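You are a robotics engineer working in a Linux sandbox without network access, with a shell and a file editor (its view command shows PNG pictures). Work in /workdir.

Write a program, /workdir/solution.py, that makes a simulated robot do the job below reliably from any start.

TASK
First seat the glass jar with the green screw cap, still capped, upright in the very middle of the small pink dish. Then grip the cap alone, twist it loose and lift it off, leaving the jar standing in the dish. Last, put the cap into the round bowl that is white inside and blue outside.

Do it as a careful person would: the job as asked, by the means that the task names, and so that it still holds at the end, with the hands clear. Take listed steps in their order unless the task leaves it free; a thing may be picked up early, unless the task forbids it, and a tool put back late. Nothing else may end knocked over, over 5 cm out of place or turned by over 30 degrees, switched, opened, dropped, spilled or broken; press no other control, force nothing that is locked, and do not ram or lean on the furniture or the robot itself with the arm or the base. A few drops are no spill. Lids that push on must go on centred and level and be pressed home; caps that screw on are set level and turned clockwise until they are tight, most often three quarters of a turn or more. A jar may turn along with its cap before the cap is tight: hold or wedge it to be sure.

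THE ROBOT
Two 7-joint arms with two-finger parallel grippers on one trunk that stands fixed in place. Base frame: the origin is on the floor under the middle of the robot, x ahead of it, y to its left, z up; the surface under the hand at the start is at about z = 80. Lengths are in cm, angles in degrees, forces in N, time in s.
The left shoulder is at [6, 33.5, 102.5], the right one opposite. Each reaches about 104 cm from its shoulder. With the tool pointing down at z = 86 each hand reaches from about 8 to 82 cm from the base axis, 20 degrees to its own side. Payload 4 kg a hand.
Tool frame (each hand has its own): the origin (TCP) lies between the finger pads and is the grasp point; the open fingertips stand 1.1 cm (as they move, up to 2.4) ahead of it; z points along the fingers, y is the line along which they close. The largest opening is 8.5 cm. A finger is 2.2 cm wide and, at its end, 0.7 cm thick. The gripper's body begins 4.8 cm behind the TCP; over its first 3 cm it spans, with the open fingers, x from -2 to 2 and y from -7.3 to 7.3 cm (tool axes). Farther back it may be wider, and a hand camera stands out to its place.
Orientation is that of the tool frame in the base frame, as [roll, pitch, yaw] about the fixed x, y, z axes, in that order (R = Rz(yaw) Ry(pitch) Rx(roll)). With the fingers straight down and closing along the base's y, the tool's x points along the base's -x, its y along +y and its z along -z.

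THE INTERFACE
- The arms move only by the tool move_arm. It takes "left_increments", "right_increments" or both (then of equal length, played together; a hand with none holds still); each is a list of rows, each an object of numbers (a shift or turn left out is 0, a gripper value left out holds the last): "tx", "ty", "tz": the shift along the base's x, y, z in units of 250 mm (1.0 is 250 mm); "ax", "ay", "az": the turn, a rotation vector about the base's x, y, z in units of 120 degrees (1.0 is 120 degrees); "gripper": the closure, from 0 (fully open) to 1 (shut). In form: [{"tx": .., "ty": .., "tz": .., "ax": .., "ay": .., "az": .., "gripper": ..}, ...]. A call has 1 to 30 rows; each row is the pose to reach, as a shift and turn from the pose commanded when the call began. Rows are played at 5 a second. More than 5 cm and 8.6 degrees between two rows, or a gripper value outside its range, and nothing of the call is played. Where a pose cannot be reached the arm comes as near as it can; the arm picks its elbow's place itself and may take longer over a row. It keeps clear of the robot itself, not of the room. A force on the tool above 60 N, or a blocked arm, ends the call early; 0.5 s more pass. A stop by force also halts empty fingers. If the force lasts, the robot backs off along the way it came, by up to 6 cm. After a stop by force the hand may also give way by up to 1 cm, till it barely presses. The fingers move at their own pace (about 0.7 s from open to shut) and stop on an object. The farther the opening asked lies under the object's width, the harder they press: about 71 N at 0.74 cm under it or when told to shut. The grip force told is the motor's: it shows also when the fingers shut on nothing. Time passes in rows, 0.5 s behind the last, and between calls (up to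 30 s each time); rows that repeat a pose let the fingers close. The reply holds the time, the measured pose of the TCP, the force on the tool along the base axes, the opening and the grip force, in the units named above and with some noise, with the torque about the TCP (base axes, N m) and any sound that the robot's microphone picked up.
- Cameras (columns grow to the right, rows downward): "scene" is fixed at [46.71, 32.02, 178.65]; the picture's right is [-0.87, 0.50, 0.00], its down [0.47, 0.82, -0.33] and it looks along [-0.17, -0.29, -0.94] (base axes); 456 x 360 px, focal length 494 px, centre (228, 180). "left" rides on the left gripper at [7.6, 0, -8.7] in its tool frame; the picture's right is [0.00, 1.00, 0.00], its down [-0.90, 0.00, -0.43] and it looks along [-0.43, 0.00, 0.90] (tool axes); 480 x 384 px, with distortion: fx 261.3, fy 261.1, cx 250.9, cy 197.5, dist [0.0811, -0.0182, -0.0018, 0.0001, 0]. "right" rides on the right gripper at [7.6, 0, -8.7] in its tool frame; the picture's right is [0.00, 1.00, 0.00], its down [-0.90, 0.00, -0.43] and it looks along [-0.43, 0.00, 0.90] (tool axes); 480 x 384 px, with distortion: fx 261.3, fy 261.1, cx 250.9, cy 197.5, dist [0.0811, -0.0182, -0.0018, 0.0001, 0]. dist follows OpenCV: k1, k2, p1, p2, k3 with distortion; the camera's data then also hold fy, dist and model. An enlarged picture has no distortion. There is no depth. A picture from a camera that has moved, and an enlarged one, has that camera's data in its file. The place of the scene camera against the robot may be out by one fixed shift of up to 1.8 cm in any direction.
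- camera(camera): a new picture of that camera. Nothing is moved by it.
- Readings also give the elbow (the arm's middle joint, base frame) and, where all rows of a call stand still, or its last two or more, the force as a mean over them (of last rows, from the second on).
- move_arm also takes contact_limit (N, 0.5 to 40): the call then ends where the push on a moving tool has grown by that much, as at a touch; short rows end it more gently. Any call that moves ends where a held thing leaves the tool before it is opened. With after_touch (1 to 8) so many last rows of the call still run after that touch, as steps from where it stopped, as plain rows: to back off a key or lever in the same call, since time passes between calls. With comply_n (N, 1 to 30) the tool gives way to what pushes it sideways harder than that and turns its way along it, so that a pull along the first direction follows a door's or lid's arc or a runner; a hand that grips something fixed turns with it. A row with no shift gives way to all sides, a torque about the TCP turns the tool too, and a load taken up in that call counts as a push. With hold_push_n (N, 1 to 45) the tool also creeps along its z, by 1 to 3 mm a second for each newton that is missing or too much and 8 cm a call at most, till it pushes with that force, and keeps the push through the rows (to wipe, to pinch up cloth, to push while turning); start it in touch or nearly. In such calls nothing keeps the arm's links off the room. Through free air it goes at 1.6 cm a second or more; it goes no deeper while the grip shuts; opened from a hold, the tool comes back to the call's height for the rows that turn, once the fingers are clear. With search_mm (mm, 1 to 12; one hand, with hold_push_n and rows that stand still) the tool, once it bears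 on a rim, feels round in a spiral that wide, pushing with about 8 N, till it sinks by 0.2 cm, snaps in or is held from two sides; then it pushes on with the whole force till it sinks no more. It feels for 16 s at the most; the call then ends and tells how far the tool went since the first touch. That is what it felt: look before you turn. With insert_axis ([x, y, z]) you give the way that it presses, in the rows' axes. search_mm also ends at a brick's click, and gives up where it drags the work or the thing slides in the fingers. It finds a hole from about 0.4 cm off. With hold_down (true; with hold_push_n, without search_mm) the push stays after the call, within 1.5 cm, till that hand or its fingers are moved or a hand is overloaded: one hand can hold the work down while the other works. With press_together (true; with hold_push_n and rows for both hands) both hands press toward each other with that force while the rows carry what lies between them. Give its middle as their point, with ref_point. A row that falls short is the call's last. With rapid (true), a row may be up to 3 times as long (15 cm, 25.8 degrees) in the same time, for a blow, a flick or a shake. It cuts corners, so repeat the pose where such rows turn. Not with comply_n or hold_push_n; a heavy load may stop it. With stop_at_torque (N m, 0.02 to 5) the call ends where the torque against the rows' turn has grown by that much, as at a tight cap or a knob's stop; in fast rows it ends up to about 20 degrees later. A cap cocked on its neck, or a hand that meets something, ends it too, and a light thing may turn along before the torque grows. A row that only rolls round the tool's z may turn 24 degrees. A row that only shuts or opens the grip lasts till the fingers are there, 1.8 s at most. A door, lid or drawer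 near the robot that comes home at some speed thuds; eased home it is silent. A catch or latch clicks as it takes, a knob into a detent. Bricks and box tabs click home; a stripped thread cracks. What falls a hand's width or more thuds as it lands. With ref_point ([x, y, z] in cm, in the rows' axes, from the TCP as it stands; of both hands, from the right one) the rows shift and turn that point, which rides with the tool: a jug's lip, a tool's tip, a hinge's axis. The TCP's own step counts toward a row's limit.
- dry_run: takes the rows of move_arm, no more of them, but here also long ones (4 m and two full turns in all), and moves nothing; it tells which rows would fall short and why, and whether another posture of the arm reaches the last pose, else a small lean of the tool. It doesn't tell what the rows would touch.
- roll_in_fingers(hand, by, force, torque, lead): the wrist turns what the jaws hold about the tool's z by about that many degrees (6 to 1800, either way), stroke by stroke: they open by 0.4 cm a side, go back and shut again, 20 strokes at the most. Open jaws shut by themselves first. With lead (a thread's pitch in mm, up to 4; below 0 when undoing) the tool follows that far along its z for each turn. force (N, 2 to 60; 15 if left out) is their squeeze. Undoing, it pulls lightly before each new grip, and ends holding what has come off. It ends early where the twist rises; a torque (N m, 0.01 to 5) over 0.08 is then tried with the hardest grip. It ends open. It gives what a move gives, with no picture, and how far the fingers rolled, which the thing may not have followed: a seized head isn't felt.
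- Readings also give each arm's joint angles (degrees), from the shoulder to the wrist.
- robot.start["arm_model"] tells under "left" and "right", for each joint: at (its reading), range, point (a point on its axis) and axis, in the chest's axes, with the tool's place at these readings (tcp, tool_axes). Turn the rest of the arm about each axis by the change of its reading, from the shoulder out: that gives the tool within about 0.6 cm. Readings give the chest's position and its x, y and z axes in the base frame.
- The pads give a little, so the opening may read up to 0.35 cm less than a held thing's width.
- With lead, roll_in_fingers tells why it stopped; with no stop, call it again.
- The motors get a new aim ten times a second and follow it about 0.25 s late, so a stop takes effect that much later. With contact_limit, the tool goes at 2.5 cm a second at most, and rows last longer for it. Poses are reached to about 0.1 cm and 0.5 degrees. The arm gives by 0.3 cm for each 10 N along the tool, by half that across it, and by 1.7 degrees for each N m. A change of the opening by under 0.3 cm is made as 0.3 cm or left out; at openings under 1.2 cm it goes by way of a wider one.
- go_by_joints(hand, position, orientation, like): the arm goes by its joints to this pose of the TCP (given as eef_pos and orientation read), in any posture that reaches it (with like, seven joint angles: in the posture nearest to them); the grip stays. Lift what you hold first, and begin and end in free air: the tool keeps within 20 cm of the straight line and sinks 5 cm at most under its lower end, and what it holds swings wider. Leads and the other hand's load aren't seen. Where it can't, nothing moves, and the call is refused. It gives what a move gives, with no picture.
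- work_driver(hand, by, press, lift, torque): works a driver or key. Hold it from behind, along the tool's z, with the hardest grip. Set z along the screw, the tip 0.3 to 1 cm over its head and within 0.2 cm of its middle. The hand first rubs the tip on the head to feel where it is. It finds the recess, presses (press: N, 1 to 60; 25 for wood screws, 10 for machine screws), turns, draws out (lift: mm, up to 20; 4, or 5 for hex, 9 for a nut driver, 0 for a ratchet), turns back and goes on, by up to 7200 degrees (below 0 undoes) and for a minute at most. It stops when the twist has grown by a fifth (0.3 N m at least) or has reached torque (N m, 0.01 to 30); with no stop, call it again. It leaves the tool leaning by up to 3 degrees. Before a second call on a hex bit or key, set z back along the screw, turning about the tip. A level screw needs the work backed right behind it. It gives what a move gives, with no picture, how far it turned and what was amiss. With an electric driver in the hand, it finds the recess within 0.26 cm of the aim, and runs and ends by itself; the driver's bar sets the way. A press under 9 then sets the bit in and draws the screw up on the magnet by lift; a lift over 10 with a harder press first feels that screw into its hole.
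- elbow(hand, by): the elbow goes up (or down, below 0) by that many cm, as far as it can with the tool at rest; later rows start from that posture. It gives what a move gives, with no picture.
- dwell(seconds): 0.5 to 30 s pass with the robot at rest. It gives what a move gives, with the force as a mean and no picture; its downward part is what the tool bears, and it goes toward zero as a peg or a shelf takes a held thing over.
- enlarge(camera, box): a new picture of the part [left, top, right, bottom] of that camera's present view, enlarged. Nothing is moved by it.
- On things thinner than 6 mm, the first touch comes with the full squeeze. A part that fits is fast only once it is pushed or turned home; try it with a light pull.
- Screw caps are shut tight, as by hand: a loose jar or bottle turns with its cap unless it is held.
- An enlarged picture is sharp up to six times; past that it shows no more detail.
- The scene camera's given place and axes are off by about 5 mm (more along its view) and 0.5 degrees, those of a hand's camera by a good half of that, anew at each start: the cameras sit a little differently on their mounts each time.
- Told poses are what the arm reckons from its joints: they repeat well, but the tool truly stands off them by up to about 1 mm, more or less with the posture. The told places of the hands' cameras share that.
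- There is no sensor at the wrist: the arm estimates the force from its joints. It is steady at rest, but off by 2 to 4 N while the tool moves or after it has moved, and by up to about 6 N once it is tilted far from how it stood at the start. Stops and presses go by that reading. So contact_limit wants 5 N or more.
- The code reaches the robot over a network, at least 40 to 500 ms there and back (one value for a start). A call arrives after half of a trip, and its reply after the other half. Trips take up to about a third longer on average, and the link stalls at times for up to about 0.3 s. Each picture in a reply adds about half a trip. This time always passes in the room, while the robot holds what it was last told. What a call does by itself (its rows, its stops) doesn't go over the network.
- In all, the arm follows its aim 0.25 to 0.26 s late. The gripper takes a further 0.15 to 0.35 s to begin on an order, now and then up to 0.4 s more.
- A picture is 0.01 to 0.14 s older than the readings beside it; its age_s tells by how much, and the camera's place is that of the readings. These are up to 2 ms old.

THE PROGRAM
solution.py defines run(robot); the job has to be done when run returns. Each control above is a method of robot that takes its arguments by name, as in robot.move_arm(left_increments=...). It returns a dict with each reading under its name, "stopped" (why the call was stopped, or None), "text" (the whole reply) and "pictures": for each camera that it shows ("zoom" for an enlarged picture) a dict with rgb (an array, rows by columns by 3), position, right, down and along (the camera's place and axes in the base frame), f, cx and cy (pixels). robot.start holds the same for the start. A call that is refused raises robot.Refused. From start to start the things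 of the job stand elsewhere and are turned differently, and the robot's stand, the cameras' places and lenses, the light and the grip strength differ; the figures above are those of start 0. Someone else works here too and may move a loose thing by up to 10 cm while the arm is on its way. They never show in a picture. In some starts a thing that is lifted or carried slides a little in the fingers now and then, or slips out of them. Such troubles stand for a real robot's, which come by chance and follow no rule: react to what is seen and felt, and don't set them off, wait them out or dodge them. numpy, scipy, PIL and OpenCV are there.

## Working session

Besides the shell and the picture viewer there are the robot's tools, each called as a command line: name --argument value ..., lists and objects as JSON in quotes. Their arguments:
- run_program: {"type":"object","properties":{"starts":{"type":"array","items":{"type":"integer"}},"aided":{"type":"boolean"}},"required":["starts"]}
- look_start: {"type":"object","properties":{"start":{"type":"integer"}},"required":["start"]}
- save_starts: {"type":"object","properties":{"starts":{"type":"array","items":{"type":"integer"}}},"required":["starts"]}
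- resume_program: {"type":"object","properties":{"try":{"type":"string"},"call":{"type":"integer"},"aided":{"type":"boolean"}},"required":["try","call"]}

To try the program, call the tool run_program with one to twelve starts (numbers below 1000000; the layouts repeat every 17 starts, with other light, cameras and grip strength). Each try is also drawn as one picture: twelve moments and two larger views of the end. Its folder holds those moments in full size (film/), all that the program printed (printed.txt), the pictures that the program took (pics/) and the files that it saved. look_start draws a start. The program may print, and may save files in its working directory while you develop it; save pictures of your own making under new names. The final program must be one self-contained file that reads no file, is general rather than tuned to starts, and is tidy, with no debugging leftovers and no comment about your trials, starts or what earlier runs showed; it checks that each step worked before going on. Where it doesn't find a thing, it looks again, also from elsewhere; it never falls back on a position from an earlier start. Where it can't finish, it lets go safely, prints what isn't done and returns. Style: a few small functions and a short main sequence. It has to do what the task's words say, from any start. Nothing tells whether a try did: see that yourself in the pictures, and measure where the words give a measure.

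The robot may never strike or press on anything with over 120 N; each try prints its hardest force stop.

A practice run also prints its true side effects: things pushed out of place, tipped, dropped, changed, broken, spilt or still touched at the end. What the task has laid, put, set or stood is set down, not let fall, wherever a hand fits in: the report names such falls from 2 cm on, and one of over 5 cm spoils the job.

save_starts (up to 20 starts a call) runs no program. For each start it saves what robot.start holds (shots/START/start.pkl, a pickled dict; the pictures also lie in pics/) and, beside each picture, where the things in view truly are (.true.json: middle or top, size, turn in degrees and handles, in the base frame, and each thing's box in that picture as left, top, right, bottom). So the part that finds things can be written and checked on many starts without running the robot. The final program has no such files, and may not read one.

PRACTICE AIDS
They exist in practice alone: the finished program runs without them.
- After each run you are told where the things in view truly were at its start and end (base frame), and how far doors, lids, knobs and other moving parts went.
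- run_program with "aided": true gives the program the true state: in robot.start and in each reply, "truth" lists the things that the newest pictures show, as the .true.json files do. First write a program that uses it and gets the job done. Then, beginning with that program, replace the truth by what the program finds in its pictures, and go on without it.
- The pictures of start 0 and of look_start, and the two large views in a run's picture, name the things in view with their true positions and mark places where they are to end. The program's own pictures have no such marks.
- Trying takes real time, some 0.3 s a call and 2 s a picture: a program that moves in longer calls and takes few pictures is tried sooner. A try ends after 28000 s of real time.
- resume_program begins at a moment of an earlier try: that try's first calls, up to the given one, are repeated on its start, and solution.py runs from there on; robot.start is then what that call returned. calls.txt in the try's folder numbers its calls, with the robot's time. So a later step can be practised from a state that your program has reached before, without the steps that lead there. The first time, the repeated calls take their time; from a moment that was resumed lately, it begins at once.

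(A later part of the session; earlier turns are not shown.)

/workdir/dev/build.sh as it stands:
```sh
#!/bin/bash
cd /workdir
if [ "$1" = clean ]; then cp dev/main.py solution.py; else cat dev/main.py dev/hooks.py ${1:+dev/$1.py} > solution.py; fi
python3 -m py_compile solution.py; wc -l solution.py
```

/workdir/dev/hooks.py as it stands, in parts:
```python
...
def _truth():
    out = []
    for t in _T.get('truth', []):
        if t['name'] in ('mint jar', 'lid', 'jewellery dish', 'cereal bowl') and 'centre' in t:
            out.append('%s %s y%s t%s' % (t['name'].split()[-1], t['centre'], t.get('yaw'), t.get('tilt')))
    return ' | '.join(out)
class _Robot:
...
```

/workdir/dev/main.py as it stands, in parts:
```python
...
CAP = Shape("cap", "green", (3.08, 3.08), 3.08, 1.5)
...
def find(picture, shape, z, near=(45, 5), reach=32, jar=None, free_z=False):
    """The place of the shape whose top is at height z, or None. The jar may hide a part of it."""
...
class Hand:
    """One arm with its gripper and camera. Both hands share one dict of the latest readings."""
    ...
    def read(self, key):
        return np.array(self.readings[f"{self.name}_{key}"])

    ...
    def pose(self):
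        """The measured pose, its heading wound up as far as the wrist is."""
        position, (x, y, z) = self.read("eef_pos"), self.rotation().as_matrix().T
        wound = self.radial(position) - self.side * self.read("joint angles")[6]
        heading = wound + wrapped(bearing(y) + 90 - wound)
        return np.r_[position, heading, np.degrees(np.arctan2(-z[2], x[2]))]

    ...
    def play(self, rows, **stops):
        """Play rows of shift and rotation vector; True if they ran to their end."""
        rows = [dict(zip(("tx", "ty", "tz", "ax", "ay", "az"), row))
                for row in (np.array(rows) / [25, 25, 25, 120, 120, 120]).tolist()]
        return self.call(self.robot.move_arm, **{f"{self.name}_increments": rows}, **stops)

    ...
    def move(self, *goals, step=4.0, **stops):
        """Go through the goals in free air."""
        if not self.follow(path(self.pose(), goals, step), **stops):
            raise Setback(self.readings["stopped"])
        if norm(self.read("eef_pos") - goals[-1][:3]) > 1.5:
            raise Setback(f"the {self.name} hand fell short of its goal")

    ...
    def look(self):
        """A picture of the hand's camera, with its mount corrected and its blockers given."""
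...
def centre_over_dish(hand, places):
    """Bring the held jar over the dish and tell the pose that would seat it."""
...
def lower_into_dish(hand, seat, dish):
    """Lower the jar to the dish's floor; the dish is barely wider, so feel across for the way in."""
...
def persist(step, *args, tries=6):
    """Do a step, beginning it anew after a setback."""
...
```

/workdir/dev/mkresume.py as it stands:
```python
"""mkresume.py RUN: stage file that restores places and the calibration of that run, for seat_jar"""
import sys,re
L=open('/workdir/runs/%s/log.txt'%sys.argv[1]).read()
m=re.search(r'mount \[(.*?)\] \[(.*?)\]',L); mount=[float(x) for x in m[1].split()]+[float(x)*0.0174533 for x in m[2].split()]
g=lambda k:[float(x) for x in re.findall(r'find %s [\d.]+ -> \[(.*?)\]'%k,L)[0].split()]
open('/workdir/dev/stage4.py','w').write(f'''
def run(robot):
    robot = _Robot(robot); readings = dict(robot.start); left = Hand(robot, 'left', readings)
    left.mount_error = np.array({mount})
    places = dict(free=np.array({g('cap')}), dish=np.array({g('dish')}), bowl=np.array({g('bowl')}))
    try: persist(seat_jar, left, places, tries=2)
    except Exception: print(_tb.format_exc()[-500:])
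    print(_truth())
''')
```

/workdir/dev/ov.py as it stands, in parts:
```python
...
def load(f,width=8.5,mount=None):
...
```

View /workdir/runs/026_start1006/film.png

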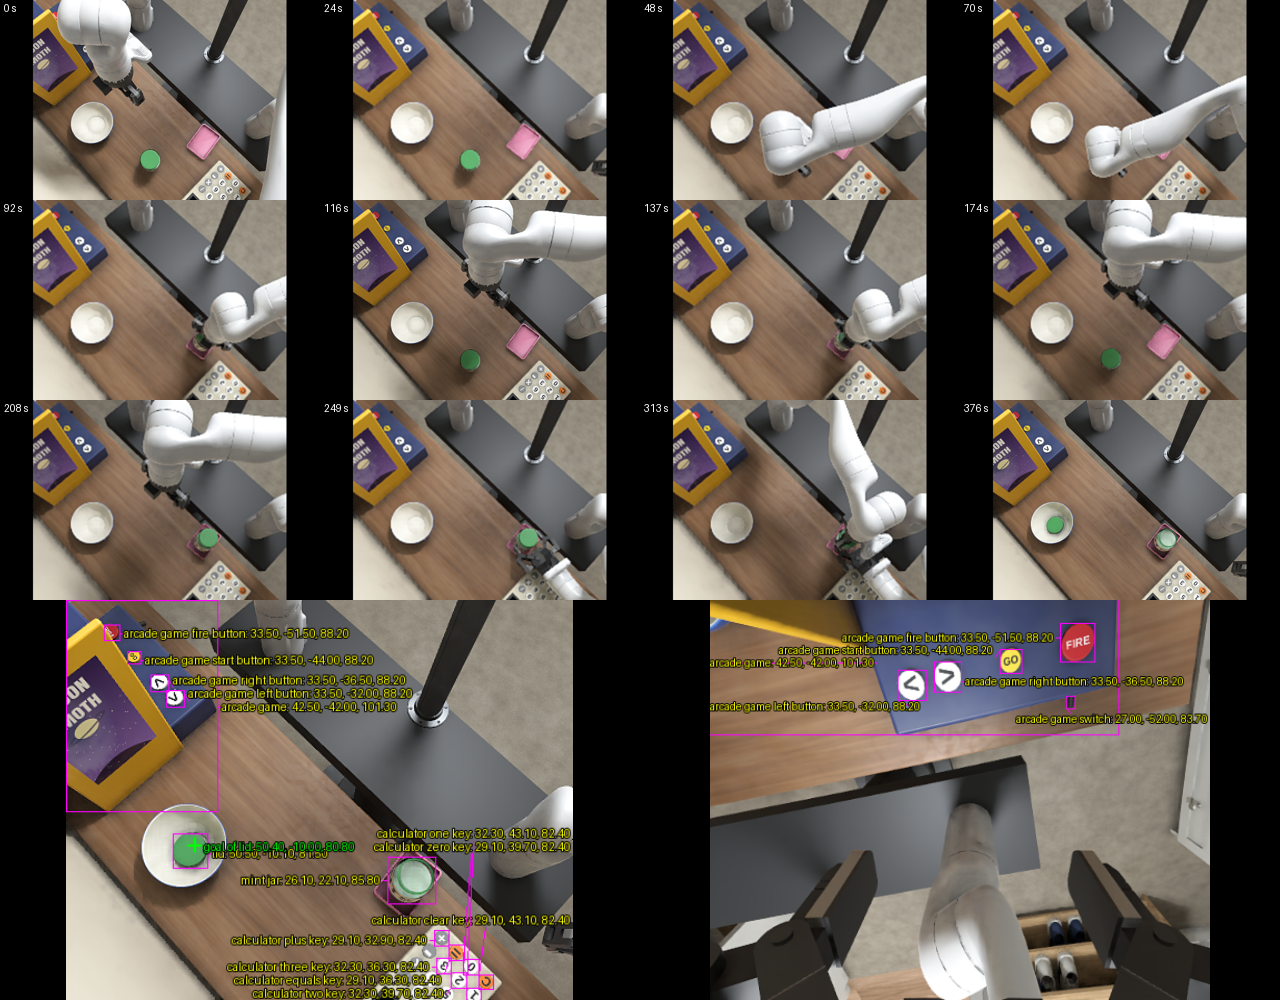

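```bash
cd /workdir; dev/build.sh
```

```text
835 solution.py
```

run_program --starts '[1006]' --aided true

```text
start 1006: the program ran to its end; ended at 337 s after 178 calls; force stops 0; side effects: none; picture: runs/027_start1006/film.png
truly, at the start (base frame, cm): mint jar middle [44.8, 13.7, 85.4], turned 43.0 degrees; jewellery dish top [26.2, 22.1, 80.3], turned -172.0 degrees; lid middle [44.8, 13.7, 90.4], turned 43.0 degrees; cereal bowl top [50.4, -10.0, 80.8], turned 180.0 degrees; calculator eight key middle [38.7, 39.7, 82.4], slid to -0.0 (shut 0.0, open 0.2); calculator seven key middle [38.7, 43.1, 82.4], slid to -0.0 (shut 0.0, open 0.2); calculator nine key middle [38.7, 36.3, 82.4], slid to -0.0 (shut 0.0, open 0.2); calculator divide key middle [38.7, 32.9, 82.4], slid to -0.0 (shut 0.0, open 0.2); calculator five key middle [35.5, 39.7, 82.4], slid to -0.0 (shut 0.0, open 0.2); calculator four key middle [35.5, 43.1, 82.4], slid to -0.0 (shut 0.0, open 0.2); calculator six key middle [35.5, 36.3, 82.4], slid to -0.0 (shut 0.0, open 0.2); calculator middle [37.0, 38.0, 81.1], turned -90.0 degrees; calculator times key middle [35.5, 32.9, 82.4], slid to -0.0 (shut 0.0, open 0.2); calculator two key middle [32.3, 39.7, 82.4], slid to -0.0 (shut 0.0, open 0.2); calculator one key middle [32.3, 43.1, 82.4], slid to -0.0 (shut 0.0, open 0.2); calculator three key middle [32.3, 36.3, 82.4], slid to -0.0 (shut 0.0, open 0.2)
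truly, at the end (base frame, cm): mint jar middle [26.2, 22.1, 85.8], turned 51.0 degrees; lid middle [50.5, -10.1, 81.5], turned 24.0 degrees; cereal bowl top [50.4, -10.0, 80.8], turned -180.0 degrees; arcade game middle [42.5, -42.0, 101.3], turned -90.0 degrees; arcade game right button middle [33.5, -36.5, 88.2], slid to -0.0 (shut 0.0, open 0.3); arcade game left button middle [33.5, -32.0, 88.2], slid to -0.0 (shut 0.0, open 0.3); arcade game start button middle [33.5, -44.0, 88.2], slid to -0.0 (shut 0.0, open 0.3); arcade game fire button middle [33.5, -51.5, 88.2], slid to -0.0 (shut 0.0, open 0.3); calculator clear key middle [29.1, 43.1, 82.4], slid to -0.0 (shut 0.0, open 0.2); calculator zero key middle [29.1, 39.7, 82.4], slid to -0.0 (shut 0.0, open 0.2); calculator equals key middle [29.1, 36.3, 82.4], slid to -0.0 (shut 0.0, open 0.2); calculator one key middle [32.3, 43.1, 82.4], slid to -0.0 (shut 0.0, open 0.2); calculator two key middle [32.3, 39.7, 82.4], slid to -0.0 (shut 0.0, open 0.2); calculator three key middle [32.3, 36.3, 82.4], slid to -0.0 (shut 0.0, open 0.2); calculator plus key middle [29.1, 32.9, 82.4], slid to -0.0 (shut 0.0, open 0.2); arcade game switch middle [27.0, -52.0, 83.7], turned to -0.0 degrees (shut 0.0, open 50.0)
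truly, parts that move: calculator eight key slides from 0 (shut) to 2 (open) mm: -0 at the start, -0 to -0 on the way, -0 at the end; calculator seven key slides from 0 (shut) to 2 (open) mm: -0 at the start, -0 to -0 on the way, -0 at the end; calculator nine key slides from 0 (shut) to 2 (open) mm: -0 at the start, -0 to -0 on the way, -0 at the end; calculator divide key slides from 0 (shut) to 2 (open) mm: -0 at the start, -0 to -0 on the way, -0 at the end; calculator five key slides from 0 (shut) to 2 (open) mm: -0 at the start, -0 to -0 on the way, -0 at the end; calculator four key slides from 0 (shut) to 2 (open) mm: -0 at the start, -0 to -0 on the way, -0 at the end; calculator six key slides from 0 (shut) to 2 (open) mm: -0 at the start, -0 to -0 on the way, -0 at the end; calculator times key slides from 0 (shut) to 2 (open) mm: -0 at the start, -0 to -0 on the way, -0 at the end
Trying again: stopped in row 4 (left hand): the held thing left the tool; the commanded pose is now the measured one
Trying again: stopped in row 4 (left hand): the held thing left the tool; the commanded pose is now the measured one
Trying again: stopped in row 4 (left hand): the held thing left the tool; the commanded pose is now the measured one
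Done: the open jar stands in the dish and its cap lies in the bowl.
```

```bash
cd /workdir; dev/build.sh clean; python3 dev/sum.py 027; sed -n '/^GRIP_CAP/,/^HOLD_JAR/p' runs/027_start1006/log.txt | cut -c1-190 | sed 's/ q \[.*e \[[^]]*\]//' | head -120
```

```text
783 solution.py
027_start1006 calls 178 t 336.6 low [91.79] | none: bowl@SEARCH bowl@SEARCH bowl@SEARCH bowl@SEARCH bowl@SEARCH
      #39 CARRY stopped in row 4 (left hand): the held thing left the tool; the commanded pose is now the measured one 
      #59 CARRY stopped in row 4 (left hand): the held thing left the tool; the commanded pose is now the measured one 
      #79 CARRY stopped in row 4 (left hand): the held thing left the tool; the commanded pose is now the measured one 
      hold left -100
GRIP_CAP left [44.64 13.67 91.1  -0.  ]
  #31 cam left TRUE jar [44.8, 13.7, 85.4] y43.0 t0 | lid [44.8, 13.7, 90.4] y43.0 t0 | dish [26.2, 22.1, 80.9] y-172.0 t0 | bowl [50.4, -10.0, 83.4] y180.0 t0
     find cap 91.1 -> [44.79 13.71 91.1  -0.  ]
  #32 move l 1 t 62.1 [44.78, 13.84, 103.05] [180.0, -0.1, -179.7] F [-1.5, -0.8, -0.6] Tz 0.1 w 8.5  
  #33 move l 2 t 65.4 [44.72, 13.68, 97.0] [180.0, -0.2, -179.7] F [0.0, 1.3, 1.7] Tz -0.09 w 8.5  
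  #34 cam left TRUE jar [44.8, 13.7, 85.4] y43.0 t0 | lid [44.8, 13.7, 90.4] y43.0 t0 | dish [26.2, 22.1, 80.9] y-172.0 t0 | bowl [50.4, -10.0, 83.4] y180.0 t0
     find cap 91.1 -> [44.84 13.72 91.1  -0.  ]
  #35 move l 1 t 66.7 [44.9, 13.75, 97.08] [179.7, -0.4, -179.7] F [-0.8, 0.5, -0.7] Tz 0.0 w 8.5  
  #36 move l 2 t 69.9 [44.75, 13.72, 91.33] [-179.7, -0.5, -179.7] F [-1.4, 1.0, 1.6] Tz 0.03 w 8.5  
  #37 cam left TRUE jar [44.8, 13.7, 85.4] y43.0 t0 | lid [44.8, 13.7, 90.4] y43.0 t0 | dish [26.2, 22.1, 80.9] y-172.0 t0 | bowl [50.4, -10.0, 83.4] y180.0 t0
     find cap 91.1 -> [44.85 13.72 91.1  -0.  ]
  #38 move l 1 t 72.6 [44.78, 13.71, 91.4] [-179.7, -0.5, -179.7] F [-1.3, 1.4, 1.6] Tz 0.0 w 6.12  
CENTRE_OVER_DISH left
CARRY left [  26.23   22.05   94.7  -172.17   90.  ] [50.88 -9.   86.8   0.  ]
  #39 move l 4 t 74.2 [44.77, 13.66, 94.69] [180.0, -0.2, -179.7] F [0.7, -0.5, 0.2] Tz -0.07 w 2.92 stopped in row 4 (left hand): the held th
!! SETBACK in carry stopped in row 4 (left hand): the held thing left the tool; the commanded pose is now the measured one
!! SETBACK in centre_over_dish stopped in row 4 (left hand): the held thing left the tool; the commanded pose is now the measured one
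!! SETBACK in seat_jar stopped in row 4 (left hand): the held thing left the tool; the commanded pose is now the measured one
SEAT_JAR left
SET_ASIDE left
  #40 move l 1 t 76.0 [44.76, 13.67, 94.72] [180.0, -0.2, -179.7] F [0.6, -0.5, 0.2] Tz -0.06 w 7.29  
  #41 move l 5 t 77.8 [44.74, 13.67, 103.03] [180.0, -0.1, -179.7] F [-0.3, 0.5, -1.7] Tz -0.07 w 7.29  
  #42 move l 1 t 79.2 [44.75, 13.67, 103.01] [180.0, -0.1, -179.7] F [-0.4, 0.4, -1.6] Tz -0.07 w 8.5  
  #43 move l 5 t 81.7 [30.08, 5.06, 111.91] [180.0, -0.2, -179.7] F [-0.5, 1.4, -0.8] Tz 0.04 w 8.5  
SEARCH left cap 91.1
  #44 cam left TRUE jar [44.9, 13.7, 85.4] y43.0 t0 | lid [44.9, 13.7, 90.4] y43.0 t0 | dish [26.2, 22.1, 80.9] y-172.0 t0 | bowl [50.4, -10.0, 83.4] y180.0 t0
     find cap 91.1 -> [44.78 13.63 91.1  -0.  ]
SEARCH left dish 81.8
  #45 cam left TRUE jar [44.9, 13.7, 85.4] y43.0 t0 | lid [44.9, 13.7, 90.4] y43.0 t0 | dish [26.2, 22.1, 80.9] y-172.0 t0 | bowl [50.4, -10.0, 83.4] y180.0 t0
     find dish 81.8 -> [26.13 21.95 81.8   7.79]
SEARCH left bowl 86.8
  #46 cam left TRUE jar [44.9, 13.7, 85.4] y43.0 t0 | lid [44.9, 13.7, 90.4] y43.0 t0 | dish [26.2, 22.1, 80.9] y-172.0 t0 | bowl [50.4, -10.0, 83.4] y180.0 t0
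     find bowl 86.8 -> None
  #47 cam scene TRUE jar [44.9, 13.7, 85.4] y43.0 t0 | lid [44.9, 13.7, 90.4] y43.0 t0 | dish [26.2, 22.1, 80.9] y-172.0 t0 | bowl [50.4, -10.0, 83.4] y180.0 t0
     find bowl 86.8 -> [50.89 -9.   86.8   0.  ]
  #48 move l 6 t 86.1 [26.11, 21.93, 103.03] [-179.9, 0.1, -172.5] F [-0.4, 1.2, -0.2] Tz -0.03 w 8.5  
  #49 cam left TRUE jar [44.9, 13.7, 85.4] y43.0 t0 | lid [44.9, 13.7, 90.4] y43.0 t0 | dish [26.2, 22.1, 80.9] y-172.0 t0
     find dish 81.8 -> [26.23 22.06 81.8   7.92]
  #50 move l 7 t 88.7 [44.84, 13.61, 103.0] [179.8, -0.2, -179.8] F [0.1, 1.0, -0.7] Tz -0.02 w 8.5  
GRIP_CAP left [44.78 13.63 91.1  -0.  ]
  #51 cam left TRUE jar [44.9, 13.7, 85.4] y43.0 t0 | lid [44.9, 13.7, 90.4] y43.0 t0 | dish [26.2, 22.1, 80.9] y-172.0 t0 | bowl [50.4, -10.0, 83.4] y180.0 t0
     find cap 91.1 -> [44.94 13.68 91.1  -0.  ]
  #52 move l 1 t 90.0 [44.94, 13.75, 103.02] [179.9, 0.0, -179.8] F [-0.9, 0.1, -0.2] Tz -0.06 w 8.5  
  #53 move l 2 t 93.1 [44.94, 13.65, 97.08] [179.9, -0.1, -179.8] F [0.2, 0.5, 0.5] Tz -0.05 w 8.5  
  #54 cam left TRUE jar [44.9, 13.7, 85.4] y43.0 t0 | lid [44.9, 13.7, 90.4] y43.0 t0 | dish [26.2, 22.1, 80.9] y-172.0 t0 | bowl [50.4, -10.0, 83.4] y180.0 t0
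     find cap 91.1 -> [44.97 13.71 91.1  -0.  ]
  #55 move l 1 t 95.2 [44.95, 13.65, 97.07] [-179.7, -0.4, -179.8] F [-1.3, 1.2, -0.2] Tz -0.1 w 8.5  
  #56 move l 2 t 98.2 [44.88, 13.69, 91.38] [179.9, -0.2, -179.8] F [0.0, 1.8, 1.3] Tz -0.06 w 8.5  
  #57 cam left TRUE jar [44.9, 13.7, 85.4] y43.0 t0 | lid [44.9, 13.7, 90.4] y43.0 t0 | dish [26.2, 22.1, 80.9] y-172.0 t0 | bowl [50.4, -10.0, 83.4] y180.0 t0
     find cap 91.1 -> [44.97 13.72 91.1  -0.  ]
  #58 move l 1 t 100.7 [44.88, 13.68, 91.51] [179.9, -0.1, -179.9] F [-0.4, 2.1, 4.0] Tz -0.07 w 6.08  
CENTRE_OVER_DISH left
CARRY left [  26.23   22.06   94.7  -172.08   90.  ] [50.89 -9.   86.8   0.  ]
  #59 move l 4 t 102.4 [44.89, 13.75, 94.68] [179.9, 0.0, -179.8] F [-1.6, 0.7, -1.2] Tz 0.02 w 4.76 stopped in row 4 (left hand): the held thi
!! SETBACK in carry stopped in row 4 (left hand): the held thing left the tool; the commanded pose is now the measured one
!! SETBACK in centre_over_dish stopped in row 4 (left hand): the held thing left the tool; the commanded pose is now the measured one
!! SETBACK in seat_jar stopped in row 4 (left hand): the held thing left the tool; the commanded pose is now the measured one
SEAT_JAR left
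SET_ASIDE left
  #60 move l 1 t 104.3 [44.89, 13.75, 94.69] [179.9, 0.0, -179.8] F [-0.9, 0.6, -0.8] Tz -0.01 w 7.29  
  #61 move l 5 t 106.1 [44.86, 13.77, 103.03] [180.0, 0.1, -179.8] F [0.1, 0.7, -0.4] Tz 0.05 w 7.29  
  #62 move l 1 t 107.6 [44.87, 13.76, 102.99] [180.0, 0.0, -179.8] F [0.1, 0.7, -0.4] Tz 0.07 w 8.5  
  #63 move l 5 t 109.5 [29.97, 5.0, 112.05] [179.9, 0.1, -179.8] F [-0.6, 1.6, 0.0] Tz -0.05 w 8.5  
SEARCH left cap 91.1
  #64 cam left TRUE jar [44.7, 13.8, 85.4] y44.0 t0 | lid [44.7, 13.8, 90.4] y44.0 t0 | dish [26.2, 22.1, 80.9] y-172.0 t0 | bowl [50.4, -10.0, 83.4] y180.0 t0
     find cap 91.1 -> [44.58 13.73 91.1  -0.  ]
SEARCH left dish 81.8
  #65 cam left TRUE jar [44.7, 13.8, 85.4] y44.0 t0 | lid [44.7, 13.8, 90.4] y44.0 t0 | dish [26.2, 22.1, 80.9] y-172.0 t0 | bowl [50.4, -10.0, 83.4] y180.0 t0
     find dish 81.8 -> [26.14 22.01 81.8   7.76]
SEARCH left bowl 86.8
  #66 cam left TRUE jar [44.7, 13.8, 85.4] y44.0 t0 | lid [44.7, 13.8, 90.4] y44.0 t0 | dish [26.2, 22.1, 80.9] y-172.0 t0 | bowl [50.4, -10.0, 83.4] y180.0 t0
     find bowl 86.8 -> None
  #67 cam scene TRUE jar [44.7, 13.8, 85.4] y44.0 t0 | lid [44.7, 13.8, 90.4] y44.0 t0 | dish [26.2, 22.1, 80.9] y-172.0 t0 | bowl [50.4, -10.0, 83.4] y180.0 t0
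     find bowl 86.8 -> [50.89 -9.   86.8   0.  ]
  #68 move l 6 t 113.8 [26.17, 22.05, 102.92] [-179.5, -0.1, -172.6] F [0.4, 1.2, 1.8] Tz -0.02 w 8.5  
  #69 cam left TRUE jar [44.7, 13.8, 85.4] y44.0 t0 | lid [44.7, 13.8, 90.4] y44.0 t0 | dish [26.2, 22.1, 80.9] y-172.0 t0
     find dish 81.8 -> [26.21 22.07 81.8   7.87]
  #70 move l 7 t 116.4 [44.63, 13.64, 103.03] [179.5, -0.4, -179.7] F [-1.2, 0.4, -1.4] Tz 0.02 w 8.5  
GRIP_CAP left [44.58 13.73 91.1  -0.  ]
  #71 cam left TRUE jar [44.7, 13.8, 85.4] y44.0 t0 | lid [44.7, 13.8, 90.4] y44.0 t0 | dish [26.2, 22.1, 80.9] y-172.0 t0 | bowl [50.4, -10.0, 83.4] y180.0 t0
     find cap 91.1 -> [44.74 13.75 91.1  -0.  ]
  #72 move l 1 t 117.7 [44.74, 13.82, 103.02] [-180.0, 0.2, -179.7] F [-0.6, -0.2, -0.9] Tz -0.03 w 8.5  
  #73 move l 2 t 120.8 [44.72, 13.68, 97.08] [-180.0, -0.6, -179.7] F [-0.7, 1.0, -0.6] Tz -0.07 w 8.5  
  #74 cam left TRUE jar [44.7, 13.8, 85.4] y44.0 t0 | lid [44.7, 13.8, 90.4] y44.0 t0 | dish [26.2, 22.1, 80.9] y-172.0 t0 | bowl [50.4, -10.0, 83.4] y180.0 t0
     find cap 91.1 -> [44.77 13.77 91.1  -0.  ]
  #75 move l 1 t 122.2 [44.79, 13.77, 97.11] [-180.0, -0.5, -179.7] F [-1.1, 2.3, -0.9] Tz -0.03 w 8.5  
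  #76 move l 2 t 125.4 [44.72, 13.83, 91.36] [-179.7, -0.3, -179.7] F [1.5, 1.2, 1.5] Tz 0.11 w 8.5  
  #77 cam left TRUE jar [44.7, 13.8, 85.4] y44.0 t0 | lid [44.7, 13.8, 90.4] y44.0 t0 | dish [26.2, 22.1, 80.9] y-172.0 t0 | bowl [50.4, -10.0, 83.4] y180.0 t0
     find cap 91.1 -> [44.75 13.79 91.1  -0.  ]
  #78 move l 1 t 128.0 [44.71, 13.74, 91.45] [-179.8, -0.2, -179.7] F [0.6, 0.8, 2.1] Tz 0.07 w 6.08  
CENTRE_OVER_DISH left
CARRY left [  26.21   22.07   94.7  -172.13   90.  ] [50.89 -9.   86.8   0.  ]
  #79 move l 4 t 129.7 [44.72, 13.79, 94.56] [-179.8, -0.4, -179.8] F [-1.6, 0.7, 0.0] Tz 0.03 w 0.0 stopped in row 4 (left hand): the held thi
!! SETBACK in carry stopped in row 4 (left hand): the held thing left the tool; the commanded pose is now the measured one
!! SETBACK in centre_over_dish stopped in row 4 (left hand): the held thing left the tool; the commanded pose is now the measured one
!! SETBACK in seat_jar stopped in row 4 (left hand): the held thing left the tool; the commanded pose is now the measured one
SEAT_JAR left
SET_ASIDE left
  #80 move l 1 t 131.4 [44.74, 13.79, 94.61] [-179.8, -0.3, -179.7] F [-0.8, -0.1, 0.1] Tz 0.01 w 7.29  
  #81 move l 5 t 133.1 [44.71, 13.82, 102.97] [-179.7, -0.3, -179.7] F [0.5, 0.7, -0.7] Tz -0.02 w 7.29  
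  #82 move l 1 t 134.4 [44.72, 13.81, 102.94] [-179.7, -0.3, -179.7] F [0.5, 0.7, -0.5] Tz -0.02 w 8.5  
  #83 move l 5 t 136.3 [29.91, 4.97, 112.07] [179.5, 0.0, 179.8] F [-0.4, -0.1, -0.3] Tz -0.01 w 8.5  
SEARCH left cap 91.1
  #84 cam left TRUE jar [45.1, 13.5, 85.4] y43.0 t0 | lid [45.1, 13.5, 90.4] y43.0 t0 | dish [26.2, 22.1, 80.9] y-172.0 t0 | bowl [50.4, -10.0, 83.4] y180.0 t0
     find cap 91.1 -> [44.91 13.51 91.1  -0.  ]
SEARCH left dish 81.8
  #85 cam left TRUE jar [45.1, 13.5, 85.4] y43.0 t0 | lid [45.1, 13.5, 90.4] y43.0 t0 | dish [26.2, 22.1, 80.9] y-172.0 t0 | bowl [50.4, -10.0, 83.4] y180.0 t0
     find dish 81.8 -> [26.14 21.97 81.8   7.75]
SEARCH left bowl 86.8
  #86 cam left TRUE jar [45.1, 13.5, 85.4] y43.0 t0 | lid [45.1, 13.5, 90.4] y43.0 t0 | dish [26.2, 22.1, 80.9] y-172.0 t0 | bowl [50.4, -10.0, 83.4] y180.0 t0
     find bowl 86.8 -> None
  #87 cam scene TRUE jar [45.1, 13.5, 85.4] y43.0 t0 | lid [45.1, 13.5, 90.4] y43.0 t0 | dish [26.2, 22.1, 80.9] y-172.0 t0 | bowl [50.4, -10.0, 83.4] y180.0 t0
     find bowl 86.8 -> [50.89 -9.   86.8   0.  ]
  #88 move l 6 t 140.6 [26.18, 21.99, 102.91] [-179.8, -0.2, -172.1] F [0.9, -0.3, 0.0] Tz 0.03 w 8.5  
  #89 cam left TRUE jar [45.1, 13.5, 85.4] y43.0 t0 | lid [45.1, 13.5, 90.4] y43.0 t0 | dish [26.2, 22.1, 80.9] y-172.0 t0
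     find dish 81.8 -> [26.25 22.07 81.8   7.86]
  #90 move l 7 t 143.4 [44.96, 13.48, 103.01] [179.8, 0.0, 179.9] F [-0.1, 0.2, 0.0] Tz -0.07 w 8.5  
GRIP_CAP left [44.91 13.51 91.1  -0.  ]
  #91 cam left TRUE jar [45.1, 13.5, 85.4] y43.0 t0 | lid [45.1, 13.5, 90.4] y43.0 t0 | dish [26.2, 22.1, 80.9] y-172.0 t0 | bowl [50.4, -10.0, 83.4] y180.0 t0
     find cap 91.1 -> [45.1  13.51 91.1  -0.  ]
```

```bash
cd /workdir; cat dev/ov.py | head -40; cat runs/026_start1006/pics/054_left.json; python3 - <<'E'
import cv2,numpy as np
P='/workdir/runs/026_start1006/pics/%03d_left.png'
ims=[cv2.imread(P%k) for k in (47,54,152,157)]
cv2.imwrite('/workdir/dev/a.png',np.vstack([np.hstack(ims[:2]),np.hstack(ims[2:])]))
E
```

```text
import sys,json,cv2,numpy as np
sys.path.insert(0,'/workdir/dev'); import main as M
from scipy.spatial.transform import Rotation
def load(f,width=8.5,mount=None):
    j=json.load(open(f[:-4]+'.json')); p={k:(np.array(v) if isinstance(v,list) else v) for k,v in j.items()}
    p['rgb']=cv2.imread(f)[...,::-1].copy()
    if 'scene' not in f:
        A=np.array([[0,1,0],[-0.9026,0,-0.4305],[-0.4305,0,0.9026]]).T   # cam axes in tool
        R=np.column_stack([p['right'],p['down'],p['along']])@A.T; P=p['position']-R@[7.6,0,-8.7]
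        h=M.Hand(None,'left',{'left_width':width}); h.shut=width<6.6
        p['blockers']=[P+np.array(b)@R.T for b in h.blockers()]; p['tcp']=P; p['R']=R
        if mount is not None:
            p['position']=p['position']+R@mount[:3]
            for a in ('right','down','along'): p[a]=Rotation.from_rotvec(R@np.radians(mount[3:])).apply(p[a])
    return p
def overlay(p,colour,k=1.5):
    im=p['rgb'][...,::-1].copy(); s=M.colour_map(p,colour,p.get('blockers',[]))
    m=np.dstack([np.where(np.isnan(s),128,(np.nan_to_num(s)+1)*127)]*3).astype(np.uint8); m[np.isnan(s)]=(128,0,0)
    im=cv2.resize(im,(720,576)); m=cv2.resize(m,(720,576))
    return np.hstack([im,m])
if __name__=='__main__':
    a=sys.argv[1:]; cv2.imwrite('/workdir/dev/a.png',np.vstack([overlay(load(a[k],float(a[k+1])),a[k+2]) for k in range(0,len(a),3)]))
{"position": [18.71, 20.98, 103.29], "right": [-0.1396, 0.9902, 0.0028], "down": [0.8954, 0.1251, 0.4272], "along": [0.4228, 0.0621, -0.9041], "f": 261.3, "cx": 250.9, "cy": 197.5, "fy": 261.1, "dist": [0.0811, -0.0182, -0.0018, 0.0001, 0], "model": "radial", "age_s": 0.023}
```

View /workdir/dev/a.png

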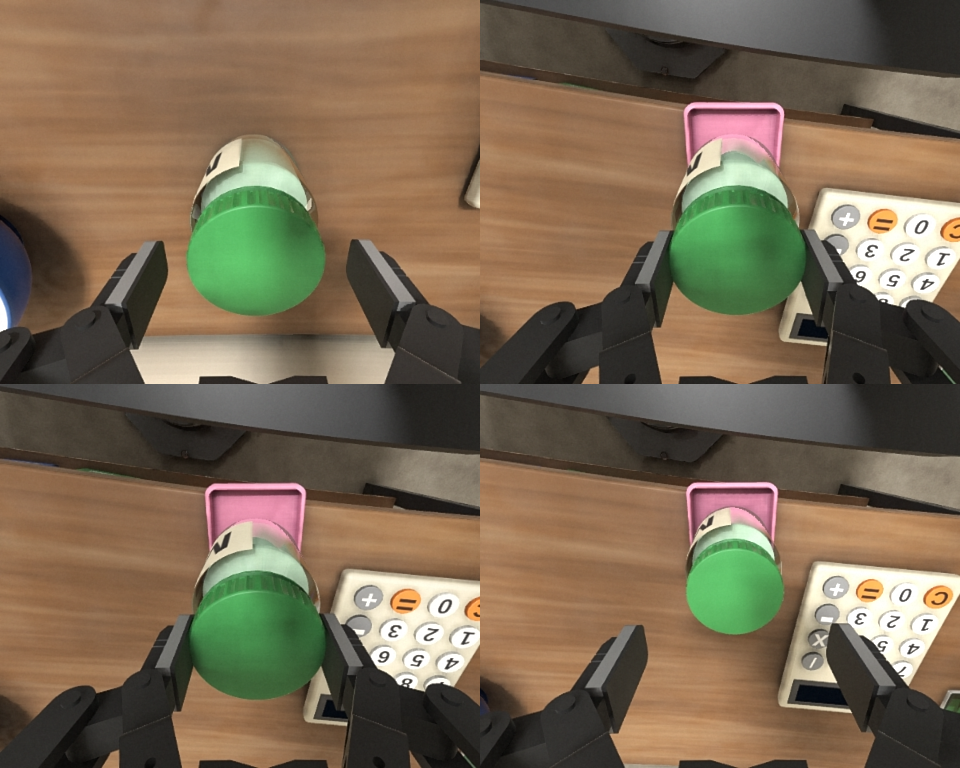

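```bash
cd /workdir; sed -n '105,122p' runs/026_start1006/calls.txt | tr '\n' ';'; cat > dev/stage5.py <<'E'

def run(robot):
    print(robot.start['text'][:700])
    robot = _Robot(robot); readings = dict(robot.start); left = Hand(robot, 'left', readings); left.shut = True
    p = left.look()
    print(_truth())
    print(left.pose(), find(p, CAP, left.pose()[2] - 0.3, left.pose(), 12, free_z=True))
E
dev/build.sh stage5
```

```text
105 169.8 s move_arm;106 172.2 s move_arm;107 172.5 s camera;108 172.9 s camera;109 174.0 s camera;110 174.4 s camera;111 176.7 s move_arm;112 176.9 s camera;113 180.1 s move_arm;114 180.3 s camera;115 181.4 s move_arm;116 184.6 s move_arm;117 184.8 s camera;118 186.0 s move_arm;119 189.0 s move_arm;120 189.2 s camera;121 191.6 s move_arm;122 193.3 s move_arm;842 solution.py
```

resume_program --try "026_start1006" --call 44 --aided true

```text
start 1006: the program ran to its end; ended at 80 s after 1 calls; force stops 0; side effects: mint jar/cap is still touched; picture: runs/028_start1006/film.png
truly, at the start (base frame, cm): mint jar middle [44.8, 13.7, 85.4], turned 43.0 degrees; jewellery dish top [26.2, 22.1, 80.3], turned -172.0 degrees; lid middle [44.8, 13.7, 90.4], turned 43.0 degrees; cereal bowl top [50.4, -10.0, 80.8], turned 180.0 degrees; calculator eight key middle [38.7, 39.7, 82.4], slid to -0.0 (shut 0.0, open 0.2); calculator seven key middle [38.7, 43.1, 82.4], slid to -0.0 (shut 0.0, open 0.2); calculator nine key middle [38.7, 36.3, 82.4], slid to -0.0 (shut 0.0, open 0.2); calculator divide key middle [38.7, 32.9, 82.4], slid to -0.0 (shut 0.0, open 0.2); calculator five key middle [35.5, 39.7, 82.4], slid to -0.0 (shut 0.0, open 0.2); calculator four key middle [35.5, 43.1, 82.4], slid to -0.0 (shut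 0.0, open 0.2); calculator six key middle [35.5, 36.3, 82.4], slid to -0.0 (shut 0.0, open 0.2); calculator middle [37.0, 38.0, 81.1], turned -90.0 degrees; calculator times key middle [35.5, 32.9, 82.4], slid to -0.0 (shut 0.0, open 0.2); calculator two key middle [32.3, 39.7, 82.4], slid to -0.0 (shut 0.0, open 0.2); calculator one key middle [32.3, 43.1, 82.4], slid to -0.0 (shut 0.0, open 0.2); calculator three key middle [32.3, 36.3, 82.4], slid to -0.0 (shut 0.0, open 0.2)
truly, at the end (base frame, cm): mint jar middle [26.4, 21.9, 86.8], turned 51.0 degrees; lid middle [26.4, 22.0, 91.8], turned 51.0 degrees; cereal bowl top [50.4, -10.0, 80.8], turned 180.0 degrees; jewellery dish middle [26.2, 22.1, 80.9], turned -173.0 degrees; calculator plus key middle [29.1, 32.9, 82.4], slid to -0.0 (shut 0.0, open 0.2); calculator minus key middle [32.3, 32.9, 82.4], slid to -0.0 (shut 0.0, open 0.2); calculator times key middle [35.5, 32.9, 82.4], slid to -0.0 (shut 0.0, open 0.2); calculator equals key middle [29.1, 36.3, 82.4], slid to -0.0 (shut 0.0, open 0.2); calculator three key middle [32.3, 36.3, 82.4], slid to -0.0 (shut 0.0, open 0.2); calculator divide key middle [38.7, 32.9, 82.4], slid to -0.0 (shut 0.0, open 0.2); calculator six key middle [35.5, 36.3, 82.4], slid to -0.0 (shut 0.0, open 0.2); calculator zero key middle [29.1, 39.7, 82.4], slid to -0.0 (shut 0.0, open 0.2); calculator two key middle [32.3, 39.7, 82.4], slid to -0.0 (shut 0.0, open 0.2); calculator nine key middle [38.7, 36.3, 82.4], slid to -0.0 (shut 0.0, open 0.2); calculator middle [37.0, 38.0, 81.1], turned -90.0 degrees; calculator five key middle [35.5, 39.7, 82.4], slid to -0.0 (shut 0.0, open 0.2)
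truly, parts that move: calculator eight key slides from 0 (shut) to 2 (open) mm: -0 at the start, -0 to -0 on the way, -0 at the end; calculator seven key slides from 0 (shut) to 2 (open) mm: -0 at the start, -0 to -0 on the way, -0 at the end; calculator nine key slides from 0 (shut) to 2 (open) mm: -0 at the start, -0 to -0 on the way, -0 at the end; calculator divide key slides from 0 (shut) to 2 (open) mm: -0 at the start, -0 to -0 on the way, -0 at the end; calculator five key slides from 0 (shut) to 2 (open) mm: -0 at the start, -0 to -0 on the way, -0 at the end; calculator four key slides from 0 (shut) to 2 (open) mm: -0 at the start, -0 to -0 on the way, -0 at the end; calculator six key slides from 0 (shut) to 2 (open) mm: -0 at the start, -0 to -0 on the way, -0 at the end; calculator times key slides from 0 (shut) to 2 (open) mm: -0 at the start, -0 to -0 on the way, -0 at the end
t: 79.2
left_eef_pos: [26.46, 21.99, 92.81]
left_orientation: [-179.8, 0.0, -172.0]
left_force: [0.1, 1.0, -3.7]
left_torque: [-0.08, 0.01, -0.07]
left_width: 6.12
left_grip_force: 72.2
left_joint angles: [13.5, -0.2, -14.2, 131.6, -0.2, 48.5, 144.5]
left_elbow: [5.81, 33.6, 144.61]
right_eef_pos: [25.53, -37.63, 116.02]
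right_orientation: [179.7, 0.1, -12.2]
right_force: [-1.0, 1.2, 0.3]
right_torque: [-0.18, -0.1, 0.01]
right_width: 8.5
right_grip_force: 0.0
right_joint angles: [28.4, -18.7, 25.4, 98.8, 8.2, 98.4, -15.2]
right_elbow: [-5.41, -39.78, 142.4]
left joints allow a turn about the tool's z of: [30.0, -320.0]
chest position: [0.0, 0.0, 102.47]
chest axes: [[1.0, 0.0, 0.0], [0.0, 1
jar [26.4, 21.9, 86.8] y51.0 t1 | lid [26.4, 22.0, 91.8] y51.0 t1 | dish [26.2, 22.1, 80.9] y-173.0 t0
[  26.46   21.99   92.81 -172.     90.  ] [26.38 22.23 92.24  0.  ]
```

```bash
cd /workdir; dev/build.sh clean; cd dev; python3 - <<'E'
import ov, main as M, numpy as np
np.set_printoptions(precision=2,suppress=True)
for k in (47,54,100,152):
    p=ov.load('/workdir/runs/026_start1006/pics/%03d_left.png'%k,6.1 if k in(54,152) else 8.5)
    c=M.find(p,M.CAP,p['tcp'][2]-.3,p['tcp'],12,free_z=True)
    print(k,p['tcp'],c,c[:3]-p['tcp'],M.find(p,M.DISH,81.8,(26,22),12,jar=c))
E
```

```text
783 solution.py
47 [44.84 13.73 91.29] [44.86 13.91 90.77  0.  ] [ 0.02  0.18 -0.52] None
54 [26.2  22.06 94.56] [26.14 22.31 94.05  0.  ] [-0.07  0.25 -0.51] [26.17 22.26 81.8   7.59]
100 [44.74 13.7  91.26] [44.83 13.96 90.76  0.  ] [ 0.09  0.26 -0.5 ] None
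152 [26.16 21.96 94.63] [26.17 22.22 94.13  0.  ] [ 0.01  0.26 -0.5 ] [26.02 22.3  81.8   7.12]
```

```bash
cd /workdir; python3 dev/mkresume.py 027_start1006; python3 - <<'E'
s=open('/workdir/dev/stage4.py').read()
s=s.replace("    try: persist(seat_jar, left, places, tries=2)\n",'''    left.shut = True
    lt = left.lower_to
    def lower_to(z):
        robot.camera(camera='left'); lt(z); robot.camera(camera='left')
    left.lower_to = lower_to
    places['dish'] = np.array([26.23, 22.06, 81.8, 7.9])
    try: lower_into_dish(left, centre_over_dish(left, places), places["dish"])
''')
open('/workdir/dev/stage5.py','w').write(s); print(s)
E
dev/build.sh stage5
```

```text
def run(robot):
    robot = _Robot(robot); readings = dict(robot.start); left = Hand(robot, 'left', readings)
    left.mount_error = np.array([0.09, -0.2, -0.39, -0.001047198, -0.0019198630000000002, 0.0013962640000000001])
    places = dict(free=np.array([44.37, 13.75, 91.1, 0.0]), dish=np.array([26.12, 21.96, 81.8, 8.05]), bowl=np.array([50.88, -9.0, 86.8, 0.0]))
    left.shut = True
    lt = left.lower_to
    def lower_to(z):
        robot.camera(camera='left'); lt(z); robot.camera(camera='left')
    left.lower_to = lower_to
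    places['dish'] = np.array([26.23, 22.06, 81.8, 7.9])
    try: lower_into_dish(left, centre_over_dish(left, places), places["dish"])
    except Exception: print(_tb.format_exc()[-500:])
    print(_truth())

849 solution.py
```

resume_program --try "026_start1006" --call 41 --aided true

```text
start 1006: the program ran to its end; ended at 85 s after 10 calls; force stops 0; side effects: mint jar/cap is still touched; picture: runs/029_start1006/film.png
truly, at the start (base frame, cm): mint jar middle [44.8, 13.7, 85.4], turned 43.0 degrees; jewellery dish top [26.2, 22.1, 80.3], turned -172.0 degrees; lid middle [44.8, 13.7, 90.4], turned 43.0 degrees; cereal bowl top [50.4, -10.0, 80.8], turned 180.0 degrees; calculator eight key middle [38.7, 39.7, 82.4], slid to -0.0 (shut 0.0, open 0.2); calculator seven key middle [38.7, 43.1, 82.4], slid to -0.0 (shut 0.0, open 0.2); calculator nine key middle [38.7, 36.3, 82.4], slid to -0.0 (shut 0.0, open 0.2); calculator divide key middle [38.7, 32.9, 82.4], slid to -0.0 (shut 0.0, open 0.2); calculator five key middle [35.5, 39.7, 82.4], slid to -0.0 (shut 0.0, open 0.2); calculator four key middle [35.5, 43.1, 82.4], slid to -0.0 (shut 0.0, open 0.2); calculator six key middle [35.5, 36.3, 82.4], slid to -0.0 (shut 0.0, open 0.2); calculator middle [37.0, 38.0, 81.1], turned -90.0 degrees; calculator times key middle [35.5, 32.9, 82.4], slid to -0.0 (shut 0.0, open 0.2); calculator two key middle [32.3, 39.7, 82.4], slid to -0.0 (shut 0.0, open 0.2); calculator one key middle [32.3, 43.1, 82.4], slid to -0.0 (shut 0.0, open 0.2); calculator three key middle [32.3, 36.3, 82.4], slid to -0.0 (shut 0.0, open 0.2)
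truly, at the end (base frame, cm): mint jar middle [26.3, 22.1, 85.8], turned 51.0 degrees; lid middle [26.3, 22.2, 90.8], turned 51.0 degrees; cereal bowl top [50.4, -10.0, 80.8], turned 180.0 degrees; jewellery dish middle [26.2, 22.1, 80.9], turned -173.0 degrees; calculator plus key middle [29.1, 32.9, 82.4], slid to -0.0 (shut 0.0, open 0.2); calculator minus key middle [32.3, 32.9, 82.4], slid to -0.0 (shut 0.0, open 0.2); calculator times key middle [35.5, 32.9, 82.4], slid to -0.0 (shut 0.0, open 0.2); calculator equals key middle [29.1, 36.3, 82.4], slid to -0.0 (shut 0.0, open 0.2); calculator three key middle [32.3, 36.3, 82.4], slid to -0.0 (shut 0.0, open 0.2); calculator divide key middle [38.7, 32.9, 82.4], slid to -0.0 (shut 0.0, open 0.2); calculator six key middle [35.5, 36.3, 82.4], slid to -0.0 (shut 0.0, open 0.2); calculator zero key middle [29.1, 39.7, 82.4], slid to -0.0 (shut 0.0, open 0.2); calculator two key middle [32.3, 39.7, 82.4], slid to -0.0 (shut 0.0, open 0.2); calculator nine key middle [38.7, 36.3, 82.4], slid to -0.0 (shut 0.0, open 0.2); calculator middle [37.0, 38.0, 81.1], turned -90.0 degrees; calculator five key middle [35.5, 39.7, 82.4], slid to -0.0 (shut 0.0, open 0.2)
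truly, parts that move: calculator eight key slides from 0 (shut) to 2 (open) mm: -0 at the start, -0 to -0 on the way, -0 at the end; calculator seven key slides from 0 (shut) to 2 (open) mm: -0 at the start, -0 to -0 on the way, -0 at the end; calculator nine key slides from 0 (shut) to 2 (open) mm: -0 at the start, -0 to -0 on the way, -0 at the end; calculator divide key slides from 0 (shut) to 2 (open) mm: -0 at the start, -0 to -0 on the way, -0 at the end; calculator five key slides from 0 (shut) to 2 (open) mm: -0 at the start, -0 to -0 on the way, -0 at the end; calculator four key slides from 0 (shut) to 2 (open) mm: -0 at the start, -0 to -0 on the way, -0 at the end; calculator six key slides from 0 (shut) to 2 (open) mm: -0 at the start, -0 to -0 on the way, -0 at the end; calculator times key slides from 0 (shut) to 2 (open) mm: -0 at the start, -0 to -0 on the way, -0 at the end
jar [26.3, 22.1, 85.8] y51.0 t1 | lid [26.3, 22.2, 90.8] y51.0 t1 | dish [26.2, 22.1, 80.9] y-173.0 t0
```

```bash
cd /workdir; dev/build.sh clean; cut -c1-200 runs/029_start1006/log.txt | sed 's/ q \[.*e \[[^]]*\]//; s/| bowl.*//'
```

```text
783 solution.py
CENTRE_OVER_DISH left
CARRY left [  26.23   22.06   94.7  -172.1    90.  ] [50.88 -9.   86.8   0.  ]
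  #1 move l 1 t 76.8 [26.31, 22.09, 94.75] [-179.8, 0.1, -171.9] F [0.2, 0.6, -3.0] Tz 0.07 w 6.12  
  #2 cam left TRUE jar [26.2, 22.0, 88.7] y51.0 t1 | lid [26.2, 22.1, 93.7] y51.0 t1 | dish [26.2, 22.1, 80.9] y-172.0 t0
     find cap 94.45 -> [26.16 22.1  94.53 -0.  ]
     find dish 81.8 -> [26.17 22.08 81.8   7.8 ]
LOWER_INTO_DISH left [  26.32   22.07   91.72 -171.9    90.  ] [26.17 22.08 81.8   7.8 ]
  #3 move l 2 t 78.6 [26.29, 22.11, 93.71] [179.8, -0.2, -172.0] F [-0.6, 0.4, -2.3] Tz -0.04 w 6.12  
  #4 cam left TRUE jar [26.3, 22.1, 87.7] y51.0 t0 | lid [26.3, 22.1, 92.7] y51.0 t0 | dish [26.2, 22.1, 80.9] y-172.0 t0
  #5 move l 9 t 80.7 [26.32, 22.05, 92.78] [179.8, -0.2, -171.9] F [0.0, 1.1, -5.5] Tz -0.16 w 6.12 stopped in row 4 (left hand): the force on the tool c
  #6 cam left TRUE jar [26.3, 22.0, 86.8] y51.0 t0 | lid [26.2, 22.0, 91.8] y51.0 t0 | dish [26.2, 22.1, 80.9] y-173.0 t0
  #7 move l 2 t 82.2 [26.32, 22.15, 93.76] [-179.8, 0.1, -171.9] F [-0.8, 0.4, -3.3] Tz -0.07 w 6.12  
  #8 cam left TRUE jar [26.3, 22.1, 87.7] y51.0 t1 | lid [26.3, 22.1, 92.7] y51.0 t1 | dish [26.2, 22.1, 80.9] y-173.0 t0
  #9 move l 9 t 84.8 [26.29, 22.2, 91.85] [-179.8, 0.1, -171.9] F [-0.4, 0.2, -2.1] Tz -0.03 w 6.12 stopped in row 8 (left hand): the force on the tool c
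  #10 cam left TRUE jar [26.3, 22.1, 85.8] y51.0 t1 | lid [26.3, 22.2, 90.8] y51.0 t1 | dish [26.2, 22.1, 80.9] y-173.0 t0
```

```bash
cd /workdir; cat > dev/stage5.py <<'E'

def run(robot):
    robot = _Robot(robot); readings = dict(robot.start); left = Hand(robot, 'left', readings); left.shut = True
    t0 = readings['t']
    for aside in (0, 0.3, -0.4, 0.55):
        if aside:
            left.move(np.r_[26.3, 22.13 + aside, 93.8, -172, 90], step=1)
            left.lower_to(90.8)
        robot.camera(camera='left'); print('before', aside, left.pose(), _truth().split('| bowl')[0])
        t0 = readings['t']
        left.play(np.zeros((3, 6)), hold_push_n=8, search_mm=5)
        print([l for l in readings['text'].split('\n') if not l.startswith(('left', 'right', 'chest'))], readings['stopped'], readings['t'] - t0)
        robot.camera(camera='left'); print('after', left.pose(), left.read('force'), _truth().split('| bowl')[0])
E
dev/build.sh stage5
```

```text
848 solution.py
```

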